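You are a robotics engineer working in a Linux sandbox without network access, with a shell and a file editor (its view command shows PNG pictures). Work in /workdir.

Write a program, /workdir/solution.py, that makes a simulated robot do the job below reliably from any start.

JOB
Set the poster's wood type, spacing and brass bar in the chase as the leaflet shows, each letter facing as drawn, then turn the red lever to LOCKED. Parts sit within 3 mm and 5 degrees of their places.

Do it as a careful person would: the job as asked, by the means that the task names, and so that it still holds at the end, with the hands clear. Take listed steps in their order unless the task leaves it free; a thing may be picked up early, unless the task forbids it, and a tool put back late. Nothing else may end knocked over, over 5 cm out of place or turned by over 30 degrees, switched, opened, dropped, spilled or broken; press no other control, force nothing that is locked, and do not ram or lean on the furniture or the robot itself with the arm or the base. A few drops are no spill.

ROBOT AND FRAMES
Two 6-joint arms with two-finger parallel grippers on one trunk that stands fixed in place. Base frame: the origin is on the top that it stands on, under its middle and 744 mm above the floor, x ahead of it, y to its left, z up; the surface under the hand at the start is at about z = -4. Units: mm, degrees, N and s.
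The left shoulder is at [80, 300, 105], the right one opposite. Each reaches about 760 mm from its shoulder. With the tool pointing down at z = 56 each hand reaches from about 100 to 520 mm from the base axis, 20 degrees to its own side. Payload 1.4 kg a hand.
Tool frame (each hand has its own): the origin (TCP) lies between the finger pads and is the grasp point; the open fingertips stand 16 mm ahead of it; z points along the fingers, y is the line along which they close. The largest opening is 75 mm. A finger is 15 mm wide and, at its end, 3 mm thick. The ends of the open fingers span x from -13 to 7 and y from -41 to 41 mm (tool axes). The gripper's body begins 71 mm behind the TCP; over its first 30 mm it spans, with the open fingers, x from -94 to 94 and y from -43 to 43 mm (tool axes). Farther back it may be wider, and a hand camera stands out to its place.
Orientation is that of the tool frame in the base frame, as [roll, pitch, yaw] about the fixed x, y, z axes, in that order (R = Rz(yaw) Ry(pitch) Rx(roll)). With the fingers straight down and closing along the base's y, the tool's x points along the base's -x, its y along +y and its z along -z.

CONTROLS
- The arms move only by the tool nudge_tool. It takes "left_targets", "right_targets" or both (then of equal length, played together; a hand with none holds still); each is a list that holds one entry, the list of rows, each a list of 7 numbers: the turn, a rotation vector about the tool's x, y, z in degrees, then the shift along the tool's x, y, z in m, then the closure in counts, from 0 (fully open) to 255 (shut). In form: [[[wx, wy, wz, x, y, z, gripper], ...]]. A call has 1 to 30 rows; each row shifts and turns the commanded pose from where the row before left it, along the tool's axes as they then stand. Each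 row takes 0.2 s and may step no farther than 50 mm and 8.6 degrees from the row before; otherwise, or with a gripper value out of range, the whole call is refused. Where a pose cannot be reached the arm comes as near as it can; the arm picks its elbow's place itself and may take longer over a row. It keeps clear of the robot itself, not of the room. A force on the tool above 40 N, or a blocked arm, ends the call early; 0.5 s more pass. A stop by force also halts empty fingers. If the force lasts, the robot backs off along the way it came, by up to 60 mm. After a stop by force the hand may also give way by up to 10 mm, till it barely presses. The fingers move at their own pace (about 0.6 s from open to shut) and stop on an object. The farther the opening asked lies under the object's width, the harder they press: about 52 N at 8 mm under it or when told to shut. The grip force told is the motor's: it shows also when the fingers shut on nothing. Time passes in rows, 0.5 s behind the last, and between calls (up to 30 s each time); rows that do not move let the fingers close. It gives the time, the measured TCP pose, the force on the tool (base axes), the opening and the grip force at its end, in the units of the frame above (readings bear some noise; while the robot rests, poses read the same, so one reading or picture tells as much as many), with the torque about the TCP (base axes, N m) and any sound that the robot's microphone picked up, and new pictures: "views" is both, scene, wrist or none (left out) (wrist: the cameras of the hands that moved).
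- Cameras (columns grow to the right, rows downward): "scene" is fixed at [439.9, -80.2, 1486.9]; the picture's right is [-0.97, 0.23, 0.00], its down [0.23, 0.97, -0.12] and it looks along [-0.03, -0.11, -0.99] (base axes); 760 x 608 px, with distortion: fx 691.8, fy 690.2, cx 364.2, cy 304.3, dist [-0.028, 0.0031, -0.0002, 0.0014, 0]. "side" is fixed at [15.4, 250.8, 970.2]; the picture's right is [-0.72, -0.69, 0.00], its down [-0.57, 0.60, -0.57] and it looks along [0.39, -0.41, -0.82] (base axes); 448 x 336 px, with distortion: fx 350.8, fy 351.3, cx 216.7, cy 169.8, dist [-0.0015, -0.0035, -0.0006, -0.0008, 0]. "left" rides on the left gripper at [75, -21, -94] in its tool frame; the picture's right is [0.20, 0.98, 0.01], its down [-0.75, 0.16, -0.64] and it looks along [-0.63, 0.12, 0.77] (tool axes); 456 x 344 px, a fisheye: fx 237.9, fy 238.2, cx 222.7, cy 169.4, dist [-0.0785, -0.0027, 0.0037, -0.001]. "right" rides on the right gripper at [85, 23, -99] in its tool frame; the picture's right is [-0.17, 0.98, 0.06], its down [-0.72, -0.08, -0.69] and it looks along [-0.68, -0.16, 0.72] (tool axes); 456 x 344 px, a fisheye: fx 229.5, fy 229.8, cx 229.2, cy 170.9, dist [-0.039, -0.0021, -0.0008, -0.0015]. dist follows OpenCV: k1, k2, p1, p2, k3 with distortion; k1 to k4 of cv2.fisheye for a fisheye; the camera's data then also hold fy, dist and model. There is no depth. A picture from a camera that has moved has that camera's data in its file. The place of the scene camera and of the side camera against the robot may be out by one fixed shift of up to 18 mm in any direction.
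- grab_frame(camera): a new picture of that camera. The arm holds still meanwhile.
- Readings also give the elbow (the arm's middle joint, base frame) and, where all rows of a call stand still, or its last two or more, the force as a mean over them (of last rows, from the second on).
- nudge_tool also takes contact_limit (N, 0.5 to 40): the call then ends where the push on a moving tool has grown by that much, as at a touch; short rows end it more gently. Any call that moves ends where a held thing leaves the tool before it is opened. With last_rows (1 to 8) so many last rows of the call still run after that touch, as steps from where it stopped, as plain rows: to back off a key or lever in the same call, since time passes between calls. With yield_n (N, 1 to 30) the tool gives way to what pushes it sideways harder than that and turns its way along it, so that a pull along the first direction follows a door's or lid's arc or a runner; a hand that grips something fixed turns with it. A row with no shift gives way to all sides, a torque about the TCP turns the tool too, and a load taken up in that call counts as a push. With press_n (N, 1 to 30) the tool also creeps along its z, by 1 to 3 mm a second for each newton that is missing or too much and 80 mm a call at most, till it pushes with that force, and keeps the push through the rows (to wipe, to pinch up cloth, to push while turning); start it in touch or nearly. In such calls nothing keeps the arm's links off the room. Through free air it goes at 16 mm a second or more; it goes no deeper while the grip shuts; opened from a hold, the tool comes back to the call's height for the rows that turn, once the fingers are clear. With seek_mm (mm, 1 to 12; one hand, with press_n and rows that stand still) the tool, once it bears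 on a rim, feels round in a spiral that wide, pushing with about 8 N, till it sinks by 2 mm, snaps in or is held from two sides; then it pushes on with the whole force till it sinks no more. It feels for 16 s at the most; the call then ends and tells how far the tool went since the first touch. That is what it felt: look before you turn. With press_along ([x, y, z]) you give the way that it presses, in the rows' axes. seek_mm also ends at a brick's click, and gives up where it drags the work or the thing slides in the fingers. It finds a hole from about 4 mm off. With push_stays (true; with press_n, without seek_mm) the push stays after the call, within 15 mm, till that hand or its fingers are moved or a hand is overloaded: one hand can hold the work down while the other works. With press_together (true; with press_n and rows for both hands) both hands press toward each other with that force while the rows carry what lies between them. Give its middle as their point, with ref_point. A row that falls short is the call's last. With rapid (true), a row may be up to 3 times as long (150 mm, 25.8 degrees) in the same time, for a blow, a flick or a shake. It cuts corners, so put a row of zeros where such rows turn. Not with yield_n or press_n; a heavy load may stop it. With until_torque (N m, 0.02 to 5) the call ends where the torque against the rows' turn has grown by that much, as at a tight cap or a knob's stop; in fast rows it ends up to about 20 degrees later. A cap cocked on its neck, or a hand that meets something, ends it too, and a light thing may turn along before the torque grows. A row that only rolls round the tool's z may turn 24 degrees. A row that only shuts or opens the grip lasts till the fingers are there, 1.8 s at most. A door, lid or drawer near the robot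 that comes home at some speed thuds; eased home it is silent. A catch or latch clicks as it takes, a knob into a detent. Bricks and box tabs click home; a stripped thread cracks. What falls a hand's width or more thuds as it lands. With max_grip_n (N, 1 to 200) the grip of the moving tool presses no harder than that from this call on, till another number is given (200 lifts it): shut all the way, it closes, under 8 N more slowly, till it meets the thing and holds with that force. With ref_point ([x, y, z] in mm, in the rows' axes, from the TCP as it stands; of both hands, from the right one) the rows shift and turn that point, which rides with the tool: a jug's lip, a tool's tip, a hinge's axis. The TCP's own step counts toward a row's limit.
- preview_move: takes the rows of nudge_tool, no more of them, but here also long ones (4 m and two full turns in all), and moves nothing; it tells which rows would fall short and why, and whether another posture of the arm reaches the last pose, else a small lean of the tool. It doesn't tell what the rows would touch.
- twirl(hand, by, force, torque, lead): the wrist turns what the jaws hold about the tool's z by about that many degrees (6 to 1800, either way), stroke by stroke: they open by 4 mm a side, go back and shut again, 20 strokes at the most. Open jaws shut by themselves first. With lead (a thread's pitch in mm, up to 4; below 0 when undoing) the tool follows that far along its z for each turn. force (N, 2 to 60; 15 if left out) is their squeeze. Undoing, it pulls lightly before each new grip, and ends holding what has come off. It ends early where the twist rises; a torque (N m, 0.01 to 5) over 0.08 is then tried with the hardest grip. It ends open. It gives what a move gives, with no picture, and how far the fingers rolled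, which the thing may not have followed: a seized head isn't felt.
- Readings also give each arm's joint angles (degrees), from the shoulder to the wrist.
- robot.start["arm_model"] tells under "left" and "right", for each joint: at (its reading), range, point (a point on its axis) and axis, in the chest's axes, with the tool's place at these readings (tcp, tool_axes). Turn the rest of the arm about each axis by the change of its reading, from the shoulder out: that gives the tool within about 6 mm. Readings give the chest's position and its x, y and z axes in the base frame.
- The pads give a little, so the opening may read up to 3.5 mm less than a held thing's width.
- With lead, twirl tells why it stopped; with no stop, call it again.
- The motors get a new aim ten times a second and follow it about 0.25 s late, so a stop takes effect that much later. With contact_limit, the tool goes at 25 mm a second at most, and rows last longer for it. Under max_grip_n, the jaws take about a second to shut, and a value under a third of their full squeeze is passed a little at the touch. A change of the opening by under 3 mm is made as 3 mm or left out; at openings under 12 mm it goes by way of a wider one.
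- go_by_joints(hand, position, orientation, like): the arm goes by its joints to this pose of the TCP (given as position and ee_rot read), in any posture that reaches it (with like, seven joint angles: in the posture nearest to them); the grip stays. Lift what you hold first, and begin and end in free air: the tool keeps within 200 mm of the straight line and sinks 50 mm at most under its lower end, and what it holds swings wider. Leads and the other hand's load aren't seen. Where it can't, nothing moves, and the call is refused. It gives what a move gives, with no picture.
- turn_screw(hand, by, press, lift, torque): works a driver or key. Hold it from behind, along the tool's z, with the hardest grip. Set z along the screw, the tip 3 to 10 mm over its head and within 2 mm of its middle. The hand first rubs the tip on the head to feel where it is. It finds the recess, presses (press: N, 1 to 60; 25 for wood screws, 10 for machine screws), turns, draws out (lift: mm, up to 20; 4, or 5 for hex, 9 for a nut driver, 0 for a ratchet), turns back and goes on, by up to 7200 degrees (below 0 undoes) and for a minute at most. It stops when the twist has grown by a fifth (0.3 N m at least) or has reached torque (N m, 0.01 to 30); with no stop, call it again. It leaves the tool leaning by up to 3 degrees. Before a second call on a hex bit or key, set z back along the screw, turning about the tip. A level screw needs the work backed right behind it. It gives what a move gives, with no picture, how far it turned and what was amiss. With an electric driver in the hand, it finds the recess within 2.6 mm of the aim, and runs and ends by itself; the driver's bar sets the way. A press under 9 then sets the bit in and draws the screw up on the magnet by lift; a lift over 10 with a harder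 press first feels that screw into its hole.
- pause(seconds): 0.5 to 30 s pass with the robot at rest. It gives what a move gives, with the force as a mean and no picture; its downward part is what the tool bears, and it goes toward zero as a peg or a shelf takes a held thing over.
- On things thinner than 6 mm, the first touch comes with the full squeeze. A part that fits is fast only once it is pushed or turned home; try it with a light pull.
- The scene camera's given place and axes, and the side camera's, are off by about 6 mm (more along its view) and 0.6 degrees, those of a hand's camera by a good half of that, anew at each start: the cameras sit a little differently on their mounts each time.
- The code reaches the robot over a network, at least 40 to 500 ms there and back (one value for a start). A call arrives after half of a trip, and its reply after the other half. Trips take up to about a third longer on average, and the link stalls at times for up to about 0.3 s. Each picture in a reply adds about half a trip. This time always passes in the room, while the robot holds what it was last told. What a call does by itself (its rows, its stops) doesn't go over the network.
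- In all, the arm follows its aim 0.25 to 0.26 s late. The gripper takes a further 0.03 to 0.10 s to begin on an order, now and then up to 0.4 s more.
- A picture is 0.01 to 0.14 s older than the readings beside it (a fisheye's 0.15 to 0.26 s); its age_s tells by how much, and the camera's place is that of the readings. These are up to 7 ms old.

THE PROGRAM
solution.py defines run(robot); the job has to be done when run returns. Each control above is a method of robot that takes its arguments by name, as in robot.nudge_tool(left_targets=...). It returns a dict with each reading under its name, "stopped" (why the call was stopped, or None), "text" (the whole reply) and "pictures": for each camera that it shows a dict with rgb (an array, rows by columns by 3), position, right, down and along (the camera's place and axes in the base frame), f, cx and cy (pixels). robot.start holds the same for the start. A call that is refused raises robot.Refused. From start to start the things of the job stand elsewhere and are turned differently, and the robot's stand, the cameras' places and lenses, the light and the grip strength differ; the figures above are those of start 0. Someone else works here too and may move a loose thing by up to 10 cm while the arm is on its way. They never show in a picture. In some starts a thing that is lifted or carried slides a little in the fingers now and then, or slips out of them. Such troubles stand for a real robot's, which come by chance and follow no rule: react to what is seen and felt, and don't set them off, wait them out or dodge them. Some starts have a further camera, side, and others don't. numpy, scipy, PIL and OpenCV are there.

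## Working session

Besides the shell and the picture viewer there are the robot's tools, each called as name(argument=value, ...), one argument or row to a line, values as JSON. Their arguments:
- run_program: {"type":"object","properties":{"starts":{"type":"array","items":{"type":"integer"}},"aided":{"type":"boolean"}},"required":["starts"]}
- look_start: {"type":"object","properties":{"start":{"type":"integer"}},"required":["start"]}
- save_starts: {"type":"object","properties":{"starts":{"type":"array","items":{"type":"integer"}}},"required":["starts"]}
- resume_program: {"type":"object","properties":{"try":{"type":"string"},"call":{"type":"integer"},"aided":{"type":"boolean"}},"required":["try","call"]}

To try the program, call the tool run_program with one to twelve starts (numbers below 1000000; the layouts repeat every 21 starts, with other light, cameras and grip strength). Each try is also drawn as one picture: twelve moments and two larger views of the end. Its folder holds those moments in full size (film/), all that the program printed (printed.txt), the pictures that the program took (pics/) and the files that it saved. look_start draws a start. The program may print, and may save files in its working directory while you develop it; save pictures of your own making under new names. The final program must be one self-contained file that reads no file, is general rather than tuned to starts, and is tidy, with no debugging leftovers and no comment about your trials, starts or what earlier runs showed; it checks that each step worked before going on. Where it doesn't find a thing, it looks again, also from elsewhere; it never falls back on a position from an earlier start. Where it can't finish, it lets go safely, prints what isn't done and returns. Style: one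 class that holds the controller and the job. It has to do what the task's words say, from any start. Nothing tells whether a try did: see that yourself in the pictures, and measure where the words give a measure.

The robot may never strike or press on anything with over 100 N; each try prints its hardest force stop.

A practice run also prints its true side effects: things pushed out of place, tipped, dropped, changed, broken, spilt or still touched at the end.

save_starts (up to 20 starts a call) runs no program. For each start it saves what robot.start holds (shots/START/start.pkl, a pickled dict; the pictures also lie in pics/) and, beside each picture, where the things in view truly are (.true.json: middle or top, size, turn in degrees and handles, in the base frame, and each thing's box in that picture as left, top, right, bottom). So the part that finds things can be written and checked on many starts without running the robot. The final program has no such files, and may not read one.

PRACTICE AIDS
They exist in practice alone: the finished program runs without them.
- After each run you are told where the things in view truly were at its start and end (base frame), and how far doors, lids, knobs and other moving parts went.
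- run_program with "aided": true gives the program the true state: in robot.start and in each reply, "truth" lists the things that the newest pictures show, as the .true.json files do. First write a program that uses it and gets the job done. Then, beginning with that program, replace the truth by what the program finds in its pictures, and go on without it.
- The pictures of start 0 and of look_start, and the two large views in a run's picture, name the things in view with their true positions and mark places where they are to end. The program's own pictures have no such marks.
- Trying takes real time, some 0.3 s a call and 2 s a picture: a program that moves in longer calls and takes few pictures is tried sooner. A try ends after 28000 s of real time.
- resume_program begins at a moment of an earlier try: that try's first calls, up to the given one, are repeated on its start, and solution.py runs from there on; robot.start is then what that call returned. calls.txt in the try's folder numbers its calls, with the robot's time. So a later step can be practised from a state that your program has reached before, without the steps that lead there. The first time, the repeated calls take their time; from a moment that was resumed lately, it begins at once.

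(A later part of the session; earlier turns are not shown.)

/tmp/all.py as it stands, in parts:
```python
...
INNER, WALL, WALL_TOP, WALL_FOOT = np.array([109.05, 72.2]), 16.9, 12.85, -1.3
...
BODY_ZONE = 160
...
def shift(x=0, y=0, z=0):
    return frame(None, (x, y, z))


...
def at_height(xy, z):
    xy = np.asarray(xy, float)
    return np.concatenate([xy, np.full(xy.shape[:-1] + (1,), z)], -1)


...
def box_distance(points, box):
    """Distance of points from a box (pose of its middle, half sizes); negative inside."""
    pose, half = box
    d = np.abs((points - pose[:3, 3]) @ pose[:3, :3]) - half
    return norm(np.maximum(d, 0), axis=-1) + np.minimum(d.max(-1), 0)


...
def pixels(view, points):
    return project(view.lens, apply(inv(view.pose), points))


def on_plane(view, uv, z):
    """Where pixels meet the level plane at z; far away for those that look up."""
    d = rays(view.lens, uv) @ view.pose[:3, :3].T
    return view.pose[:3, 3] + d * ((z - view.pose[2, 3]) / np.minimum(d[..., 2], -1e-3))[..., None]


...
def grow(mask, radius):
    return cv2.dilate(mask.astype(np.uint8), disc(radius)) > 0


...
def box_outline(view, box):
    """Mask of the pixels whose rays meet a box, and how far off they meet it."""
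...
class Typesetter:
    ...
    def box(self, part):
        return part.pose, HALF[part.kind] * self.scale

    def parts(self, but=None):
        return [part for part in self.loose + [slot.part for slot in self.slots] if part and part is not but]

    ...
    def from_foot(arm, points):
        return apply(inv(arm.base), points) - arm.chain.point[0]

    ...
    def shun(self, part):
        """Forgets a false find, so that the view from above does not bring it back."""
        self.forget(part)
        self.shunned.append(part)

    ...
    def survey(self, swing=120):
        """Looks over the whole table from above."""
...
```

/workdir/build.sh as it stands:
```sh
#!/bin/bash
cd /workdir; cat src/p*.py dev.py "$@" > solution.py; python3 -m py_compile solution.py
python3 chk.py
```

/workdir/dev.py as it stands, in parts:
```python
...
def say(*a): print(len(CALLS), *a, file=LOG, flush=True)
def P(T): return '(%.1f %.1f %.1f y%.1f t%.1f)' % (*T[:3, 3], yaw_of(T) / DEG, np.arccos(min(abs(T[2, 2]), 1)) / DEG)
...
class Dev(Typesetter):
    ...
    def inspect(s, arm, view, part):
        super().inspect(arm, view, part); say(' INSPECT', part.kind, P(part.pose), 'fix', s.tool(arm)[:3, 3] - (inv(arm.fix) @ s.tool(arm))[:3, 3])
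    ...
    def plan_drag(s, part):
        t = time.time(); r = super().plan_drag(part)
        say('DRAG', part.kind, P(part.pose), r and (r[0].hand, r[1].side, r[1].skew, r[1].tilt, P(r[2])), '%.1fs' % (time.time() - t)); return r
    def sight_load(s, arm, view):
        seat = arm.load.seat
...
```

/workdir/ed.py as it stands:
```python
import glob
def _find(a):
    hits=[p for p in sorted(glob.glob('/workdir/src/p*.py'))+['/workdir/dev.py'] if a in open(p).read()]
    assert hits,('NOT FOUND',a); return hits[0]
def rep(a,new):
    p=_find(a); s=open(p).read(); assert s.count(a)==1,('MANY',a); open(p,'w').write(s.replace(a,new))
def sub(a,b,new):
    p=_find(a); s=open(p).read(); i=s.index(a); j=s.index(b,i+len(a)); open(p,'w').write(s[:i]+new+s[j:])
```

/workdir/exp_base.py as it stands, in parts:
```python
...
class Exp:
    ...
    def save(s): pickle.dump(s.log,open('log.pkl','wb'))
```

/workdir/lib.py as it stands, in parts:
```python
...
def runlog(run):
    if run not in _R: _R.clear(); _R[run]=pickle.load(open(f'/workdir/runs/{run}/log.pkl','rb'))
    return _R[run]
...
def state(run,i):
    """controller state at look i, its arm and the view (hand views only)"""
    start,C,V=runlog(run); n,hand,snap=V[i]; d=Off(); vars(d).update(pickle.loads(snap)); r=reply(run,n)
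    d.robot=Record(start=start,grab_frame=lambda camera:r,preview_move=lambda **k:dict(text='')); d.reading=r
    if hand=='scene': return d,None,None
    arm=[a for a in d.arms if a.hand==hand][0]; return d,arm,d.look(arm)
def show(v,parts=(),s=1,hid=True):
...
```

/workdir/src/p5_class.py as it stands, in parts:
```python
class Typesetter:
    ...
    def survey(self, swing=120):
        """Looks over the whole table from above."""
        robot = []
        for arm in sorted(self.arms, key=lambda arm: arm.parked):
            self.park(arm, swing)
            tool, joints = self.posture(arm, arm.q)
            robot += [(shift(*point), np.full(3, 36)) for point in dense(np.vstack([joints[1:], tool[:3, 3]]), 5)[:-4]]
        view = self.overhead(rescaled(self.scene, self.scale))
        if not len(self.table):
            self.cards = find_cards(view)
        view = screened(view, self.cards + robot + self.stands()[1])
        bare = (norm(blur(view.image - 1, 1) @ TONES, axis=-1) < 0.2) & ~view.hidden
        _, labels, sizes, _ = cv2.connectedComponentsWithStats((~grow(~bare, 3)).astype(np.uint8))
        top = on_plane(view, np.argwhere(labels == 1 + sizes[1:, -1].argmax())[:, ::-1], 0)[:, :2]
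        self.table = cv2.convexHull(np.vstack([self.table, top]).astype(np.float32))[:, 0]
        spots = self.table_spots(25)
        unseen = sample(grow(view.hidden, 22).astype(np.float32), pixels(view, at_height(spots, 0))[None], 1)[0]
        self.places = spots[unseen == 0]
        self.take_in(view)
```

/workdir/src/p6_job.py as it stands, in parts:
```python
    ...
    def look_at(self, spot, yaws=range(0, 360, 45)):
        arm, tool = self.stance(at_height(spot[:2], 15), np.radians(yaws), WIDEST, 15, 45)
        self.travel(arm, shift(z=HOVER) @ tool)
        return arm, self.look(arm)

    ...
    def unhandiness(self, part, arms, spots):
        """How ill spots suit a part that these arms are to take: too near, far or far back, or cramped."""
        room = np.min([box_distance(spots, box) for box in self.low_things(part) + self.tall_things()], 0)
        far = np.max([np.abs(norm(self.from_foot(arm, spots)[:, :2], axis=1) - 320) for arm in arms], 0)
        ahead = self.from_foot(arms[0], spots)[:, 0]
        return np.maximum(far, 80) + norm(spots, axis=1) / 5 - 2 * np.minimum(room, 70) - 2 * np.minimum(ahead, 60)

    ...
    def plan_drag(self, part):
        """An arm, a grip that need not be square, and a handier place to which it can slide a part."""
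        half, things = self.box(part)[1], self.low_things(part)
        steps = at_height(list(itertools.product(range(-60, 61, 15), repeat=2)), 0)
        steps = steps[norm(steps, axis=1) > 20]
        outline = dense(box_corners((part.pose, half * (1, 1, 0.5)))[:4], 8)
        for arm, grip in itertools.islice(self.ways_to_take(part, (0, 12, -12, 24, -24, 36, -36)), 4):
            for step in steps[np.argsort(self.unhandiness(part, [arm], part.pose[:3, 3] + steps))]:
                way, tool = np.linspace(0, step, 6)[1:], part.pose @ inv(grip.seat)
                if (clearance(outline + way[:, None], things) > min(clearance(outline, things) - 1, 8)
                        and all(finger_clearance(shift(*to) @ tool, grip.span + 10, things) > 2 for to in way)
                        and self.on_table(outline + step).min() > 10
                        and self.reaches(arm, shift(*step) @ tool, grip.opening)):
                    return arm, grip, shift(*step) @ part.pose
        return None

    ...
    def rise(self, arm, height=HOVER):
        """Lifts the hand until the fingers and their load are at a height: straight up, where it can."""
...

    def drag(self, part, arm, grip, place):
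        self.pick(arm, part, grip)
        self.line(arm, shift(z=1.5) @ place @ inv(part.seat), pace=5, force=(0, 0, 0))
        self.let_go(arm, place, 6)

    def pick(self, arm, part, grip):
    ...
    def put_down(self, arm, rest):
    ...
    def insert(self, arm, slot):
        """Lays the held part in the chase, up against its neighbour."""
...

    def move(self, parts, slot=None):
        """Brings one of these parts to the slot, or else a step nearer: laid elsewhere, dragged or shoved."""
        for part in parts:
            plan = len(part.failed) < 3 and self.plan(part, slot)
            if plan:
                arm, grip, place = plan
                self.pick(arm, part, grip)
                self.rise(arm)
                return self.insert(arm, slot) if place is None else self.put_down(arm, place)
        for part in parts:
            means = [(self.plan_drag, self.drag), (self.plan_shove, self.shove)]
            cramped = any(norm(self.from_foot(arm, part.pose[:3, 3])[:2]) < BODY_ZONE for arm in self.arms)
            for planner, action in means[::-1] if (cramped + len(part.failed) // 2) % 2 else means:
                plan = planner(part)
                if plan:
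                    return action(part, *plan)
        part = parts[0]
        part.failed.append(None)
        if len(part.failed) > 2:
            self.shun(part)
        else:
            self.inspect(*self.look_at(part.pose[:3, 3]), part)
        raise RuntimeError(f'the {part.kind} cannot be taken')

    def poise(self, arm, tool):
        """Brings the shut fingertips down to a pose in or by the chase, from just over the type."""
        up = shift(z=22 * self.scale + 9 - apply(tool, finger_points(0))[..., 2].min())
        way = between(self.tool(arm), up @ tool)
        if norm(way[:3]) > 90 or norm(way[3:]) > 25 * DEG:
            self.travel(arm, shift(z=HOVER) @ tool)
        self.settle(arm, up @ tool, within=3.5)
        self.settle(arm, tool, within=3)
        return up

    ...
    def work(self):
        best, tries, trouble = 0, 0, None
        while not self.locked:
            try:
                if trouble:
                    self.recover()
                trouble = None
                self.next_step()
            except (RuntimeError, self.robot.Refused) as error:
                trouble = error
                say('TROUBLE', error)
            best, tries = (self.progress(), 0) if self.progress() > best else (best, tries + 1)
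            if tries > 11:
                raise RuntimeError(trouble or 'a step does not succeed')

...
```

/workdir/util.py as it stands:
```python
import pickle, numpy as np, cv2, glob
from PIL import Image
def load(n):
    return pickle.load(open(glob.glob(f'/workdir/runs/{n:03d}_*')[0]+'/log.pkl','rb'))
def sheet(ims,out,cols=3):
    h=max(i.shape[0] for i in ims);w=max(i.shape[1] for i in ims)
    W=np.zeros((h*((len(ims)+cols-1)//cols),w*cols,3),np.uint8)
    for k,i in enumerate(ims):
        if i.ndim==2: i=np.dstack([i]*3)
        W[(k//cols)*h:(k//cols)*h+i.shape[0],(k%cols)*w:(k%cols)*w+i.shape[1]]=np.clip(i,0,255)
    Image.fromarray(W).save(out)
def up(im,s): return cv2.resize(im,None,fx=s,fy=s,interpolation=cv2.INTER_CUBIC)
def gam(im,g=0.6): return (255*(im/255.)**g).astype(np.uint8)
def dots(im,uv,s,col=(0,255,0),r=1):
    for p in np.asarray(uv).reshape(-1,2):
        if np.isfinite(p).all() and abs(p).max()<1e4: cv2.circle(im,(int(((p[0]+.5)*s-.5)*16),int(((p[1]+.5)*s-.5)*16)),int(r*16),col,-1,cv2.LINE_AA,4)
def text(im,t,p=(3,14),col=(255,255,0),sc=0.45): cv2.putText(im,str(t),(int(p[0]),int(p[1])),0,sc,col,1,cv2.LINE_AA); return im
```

```bash
cd /workdir && export OMP_NUM_THREADS=1; cat > t_tab.py <<'EOF'
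from lib import *
import sys,os
ims=[]
runs=sys.argv[1:]
for run in runs:
    start,C,V=runlog(run)
    i=[k for k,v in enumerate(V) if v[1]=='scene' and k>3][0]
    d,_,_=state(run,i)
    keep={}
    d.take_in=lambda view: keep.update(view=view)
    d.survey()
    v=keep['view']; im=show(v)
    uv=pixels(v,at_height(d.table,0)).astype(np.int32); cv2.polylines(im,[uv],True,(255,0,0),1)
    for p in pixels(v,at_height(d.places,0)).astype(int): cv2.circle(im,(int(p[0]),int(p[1])),1,(255,0,255),-1)
    text(im,run,(5,15),(255,0,0))
    ims.append(cv2.resize(im,None,fx=.66,fy=.66,interpolation=cv2.INTER_AREA))
from PIL import Image
n=3
while len(ims)%n: ims.append(ims[0]*0)
Image.fromarray(np.vstack([np.hstack(ims[k:k+n]) for k in range(0,len(ims),n)])).save('v/a.png')
EOF
python3 t_tab.py 022_start16 022_start11 022_start12 022_start13 022_start14 022_start15 022_start17 022_start18 022_start19
```

```text
(no output)
```

View /workdir/v/a.png

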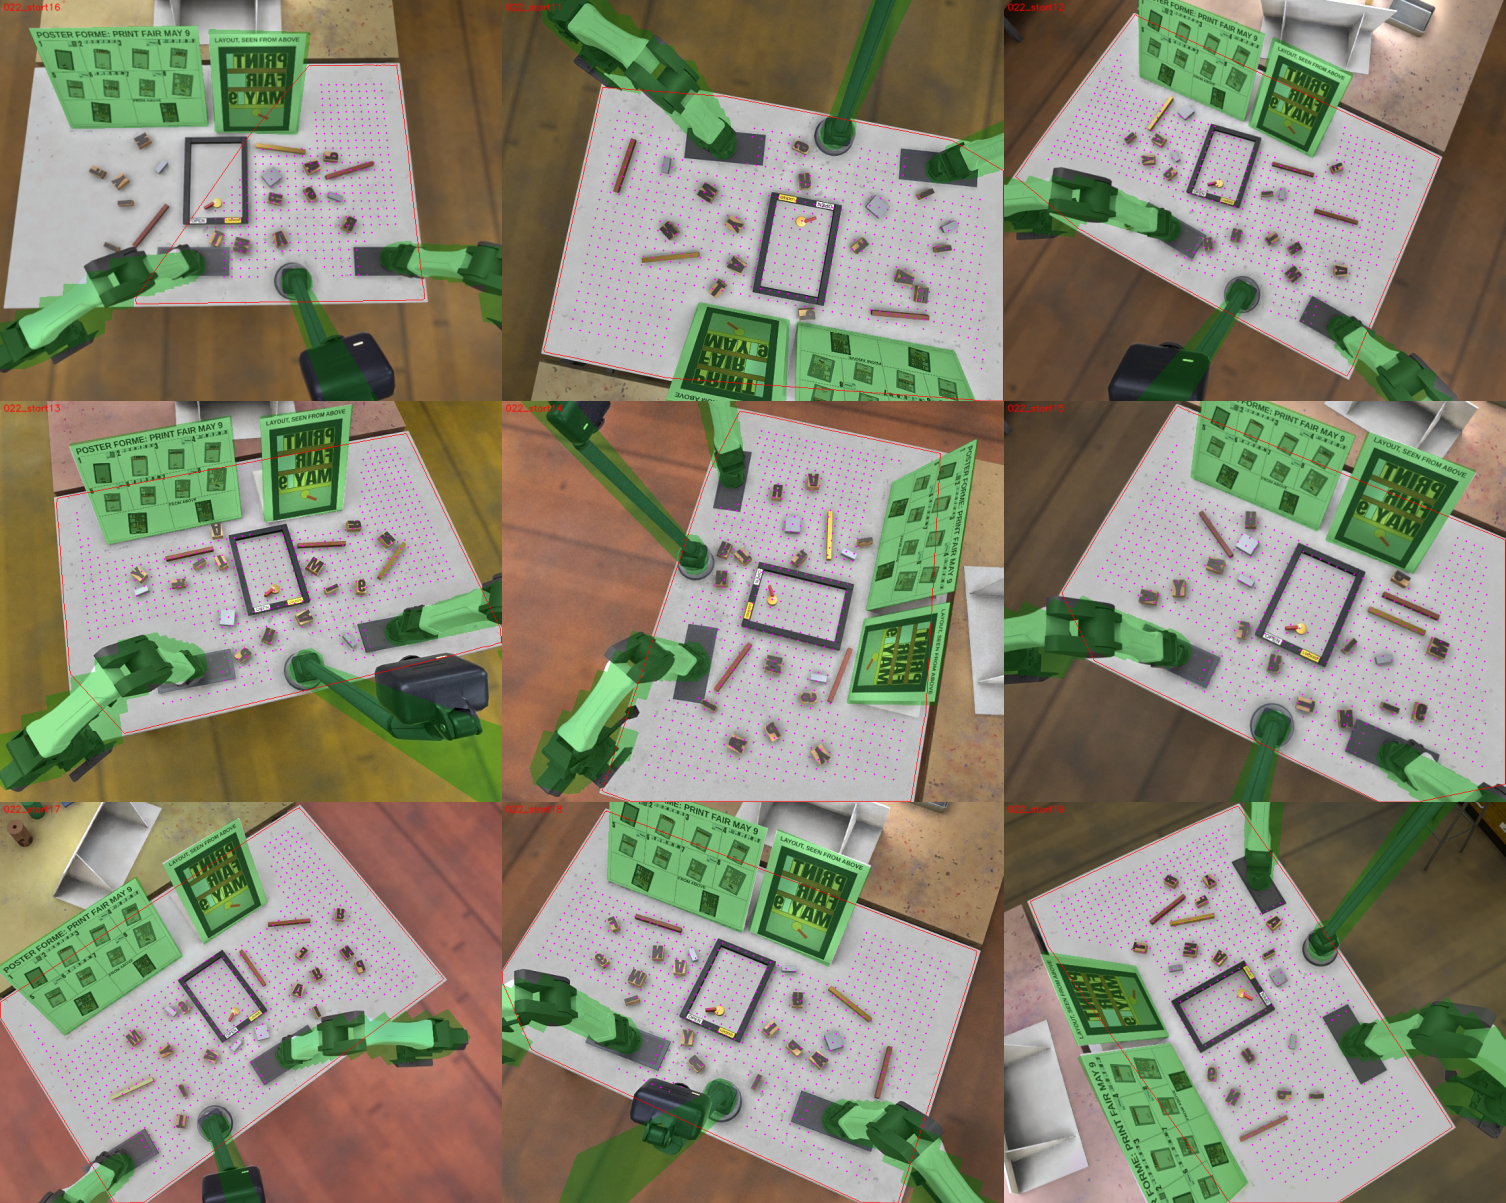

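```bash
cd /workdir && export OMP_NUM_THREADS=1; cat > e5.py <<'EOF'
from ed import *
sub("        _, labels, sizes, _ = cv2.connectedComponentsWithStats((~grow(~bare, 3))", "        self.table = cv2.convexHull(",
"""        patches = cv2.connectedComponents((~grow(~bare, 3)).astype(np.uint8))[1]
        by_chase = patches[box_outline(view, (np.eye(4), at_height(INNER * self.scale + 80, 1)))[0] & (patches > 0)]
        top = on_plane(view, np.argwhere(np.isin(patches, by_chase))[:, ::-1], 0)[:, :2]
""")
rep('''"""An arm, a grip that need not be square, and a handier place to which it can slide a part."""''',
    '''"""An arm, a grip that need not be square, and the step by which it slides a part to a handier place."""''')
rep("return arm, grip, shift(*step) @ part.pose", "return arm, grip, step")
rep("""    def drag(self, part, arm, grip, place):
""", """    def drag(self, part, arm, grip, step):
        place = shift(*step) @ part.pose
""")
sub("    def move(self, parts, slot=None):", "    def poise(", '''    def carry(self, parts, slot=None):
        """Carries one of these parts to the slot or to a handier place; tells whether any could be taken."""
        for part in parts:
            plan = len(part.failed) < 3 and self.plan(part, slot)
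            if plan:
                arm, grip, place = plan
                self.pick(arm, part, grip)
                self.rise(arm)
                if place is None:
                    self.insert(arm, slot)
                else:
                    self.put_down(arm, place)
                return True
        return False

    def make_room(self, part):
        """Carries a part's nearest neighbour away; tells whether there was one to take."""
        middle = part.pose[:3, 3]
        near = [other for other in self.loose if other is not part and box_distance(middle, self.box(other)) < 90]
        if near:
            self.places = self.places[norm(self.places - middle[:2], axis=1) > 160]
        return self.carry(sorted(near, key=lambda other: box_distance(middle, self.box(other))))

    def slide(self, part):
        """Drags or shoves a part, or makes room first if that would not help; tells whether there was a way."""
        means, middle = [(self.plan_drag, self.drag), (self.plan_shove, self.shove)], part.pose[:3, 3]
        cramped = any(norm(self.from_foot(arm, middle)[:2]) < BODY_ZONE for arm in self.arms)
        for planner, action in means[::-1] if (cramped + len(part.failed) // 2) % 2 else means:
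            plan = planner(part)
            if plan:
                arm, hold, step = plan
                now, then = self.unhandiness(part, [arm], np.array([middle, middle + step]))
                if then < now - 15 or not self.make_room(part):
                    action(part, arm, hold, step)
                return True
        return False

    def move(self, parts, slot=None):
        """Brings one of these parts to the slot, or else a step nearer to it."""
        part = parts[0]
        if self.carry(parts, slot) or any(map(self.slide, parts)) or part.sure and self.make_room(part):
            return
        part.failed.append(None)
        if len(part.failed) > 2:
            self.shun(part)
        else:
            self.inspect(*self.look_at(part.pose[:3, 3]), part)
        raise RuntimeError(f'the {part.kind} cannot be taken')

''')
rep("if tries > 11:", "if tries > 19:")
rep("r[1].tilt, P(r[2])), '%.1fs' % (time.time() - t)); return r\n    def sight_load", "r[1].tilt, r[2]), '%.1fs' % (time.time() - t)); return r\n    def make_room(s, part):\n        say('ROOM', part.kind); return super().make_room(part)\n    def sight_load")
EOF
python3 e5.py && ./build.sh && python3 t_tab.py 022_start16 022_start20 021_start30 021_start24 021_start28 021_start25; grep -hE "^[0-9]+ (SHOVE|DRAG)" runs/02[012]_*/log.txt | cut -c1-200
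```

```text
find_parts undefined {'DEBUG'}
turn_lever undefined {'say'}
work undefined {'say'}
109 DRAG N (201.1 -294.7 6.6 y116.2 t0.0) ('right', 3, -12, 36, '(141.1 -279.7 6.6 y116.2 t0.0)') 1.6s
319 SHOVE I (-214.9 -20.8 6.6 y112.3 t0.0) ('right', array([ 76.08,  14.78, -58.4 ]), '(-225.3 4.9 13.7 y89.2 t23.7)', array([ 24.61, -38.06,   0.  ])) 2.2s
275 SHOVE F (-202.8 52.3 5.7 y-23.0 t0.0) ('left', array([  46.  , -534.82,  -58.08]), '(-197.4 10.8 15.9 y-115.8 t35.5)', array([-3.88, 79.58,  0.  ])) 3.5s
352 SHOVE F (-229.3 93.9 5.7 y25.8 t0.0) ('left', array([  18.34, -494.02,  -57.84]), '(-193.2 74.4 14.4 y-17.1 t23.8)', array([-64.1 ,  46.59,   0.  ])) 4.7s
444 SHOVE F (-265.4 94.2 5.7 y34.8 t0.0) None 33.1s
804 DRAG F (-265.4 94.2 5.7 y34.8 t0.0) None 157.9s
861 SHOVE F (-265.4 94.2 5.7 y34.2 t0.0) ('right', array([-17.71, 105.31, -57.68]), '(-294.2 86.1 14.6 y-175.9 t13.4)', array([62.28, 25.24,  0.  ])) 8.8s
949 SHOVE F (-266.7 93.2 5.7 y34.8 t0.0) ('right', array([-18.98, 104.3 , -57.67]), '(-298.2 88.3 15.4 y160.3 t29.2)', array([65.12, 17.79,  0.  ])) 25.6s
1237 SHOVE A (-196.8 -94.7 5.7 y19.9 t0.0) ('right', array([ 56.15, -81.6 , -58.54]), '(-193.1 -43.5 13.8 y-100.5 t35.1)', array([  4.65, -70.78,   0.  ])) 5.5s
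297 DRAG I (254.0 -271.7 6.3 y51.0 t0.0) ('right', 3, 12, 36, '(194.0 -256.7 6.3 y51.0 t0.0)') 1.0s
94 SHOVE N (-175.3 45.7 6.2 y61.1 t0.0) ('left', array([ 95.98, -52.28, -61.98]), '(-166.8 82.1 12.8 y97.6 t36.6)', array([ -2.28, -69.55,   0.  ])) 1.6s
290 SHOVE F (-202.8 52.3 5.7 y-23.2 t0.0) ('left', array([  45.99, -534.85,  -58.08]), '(-204.2 13.9 14.9 y-15.5 t22.7)', array([ 4.22, 69.22,  0.  ])) 4.8s
339 SHOVE F (-202.8 52.3 5.7 y-23.8 t0.0) ('left', array([  45.99, -534.85,  -58.08]), '(-199.6 11.7 14.2 y-30.3 t32.6)', array([ 0.15, 71.36,  0.  ])) 6.0s
682 SHOVE A (-196.8 -94.8 5.7 y19.9 t0.0) ('right', array([ 56.08, -81.66, -58.54]), '(-201.5 -55.7 13.1 y37.3 t36.6)', array([ 19.33, -80.37,   0.  ])) 2.3s
309 DRAG I (253.9 -271.5 6.3 y50.9 t0.0) ('right', 3, 12, 36, '(193.9 -256.5 6.3 y50.9 t0.0)') 0.9s
148 SHOVE T (-184.2 -3.2 6.5 y-117.0 t0.0) ('left', array([ 73.13, -70.76, -58.4 ]), '(-187.6 -39.8 13.9 y1.6 t34.1)', array([ 5.55, 68.55,  0.  ])) 5.7s
164 SHOVE T (-181.0 52.0 6.5 y-96.4 t0.0) ('left', array([ 75.51, -15.53, -58.61]), '(-174.9 86.2 13.8 y38.5 t17.7)', array([ -5.96, -76.66,   0.  ])) 3.8s
247 SHOVE T (-191.4 -7.6 6.5 y-97.6 t0.0) ('left', array([ 66.05, -75.19, -58.37]), '(-197.1 -41.3 13.4 y-19.3 t31.8)', array([16.39, 59.49,  0.  ])) 3.6s
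258 SHOVE T (-179.8 39.6 6.5 y-101.8 t0.0) ('left', array([ 76.9 , -27.9 , -58.57]), '(-172.4 74.1 13.8 y61.8 t26.5)', array([ -4.98, -84.47,   0.  ])) 2.8s
351 SHOVE T (-180.7 -32.0 6.5 y-83.0 t0.0) ('right', array([ 77.14, 500.53, -58.31]), '(-166.4 1.3 15.5 y58.4 t24.8)', array([-23.31, -61.89,   0.  ])) 2.9s
```

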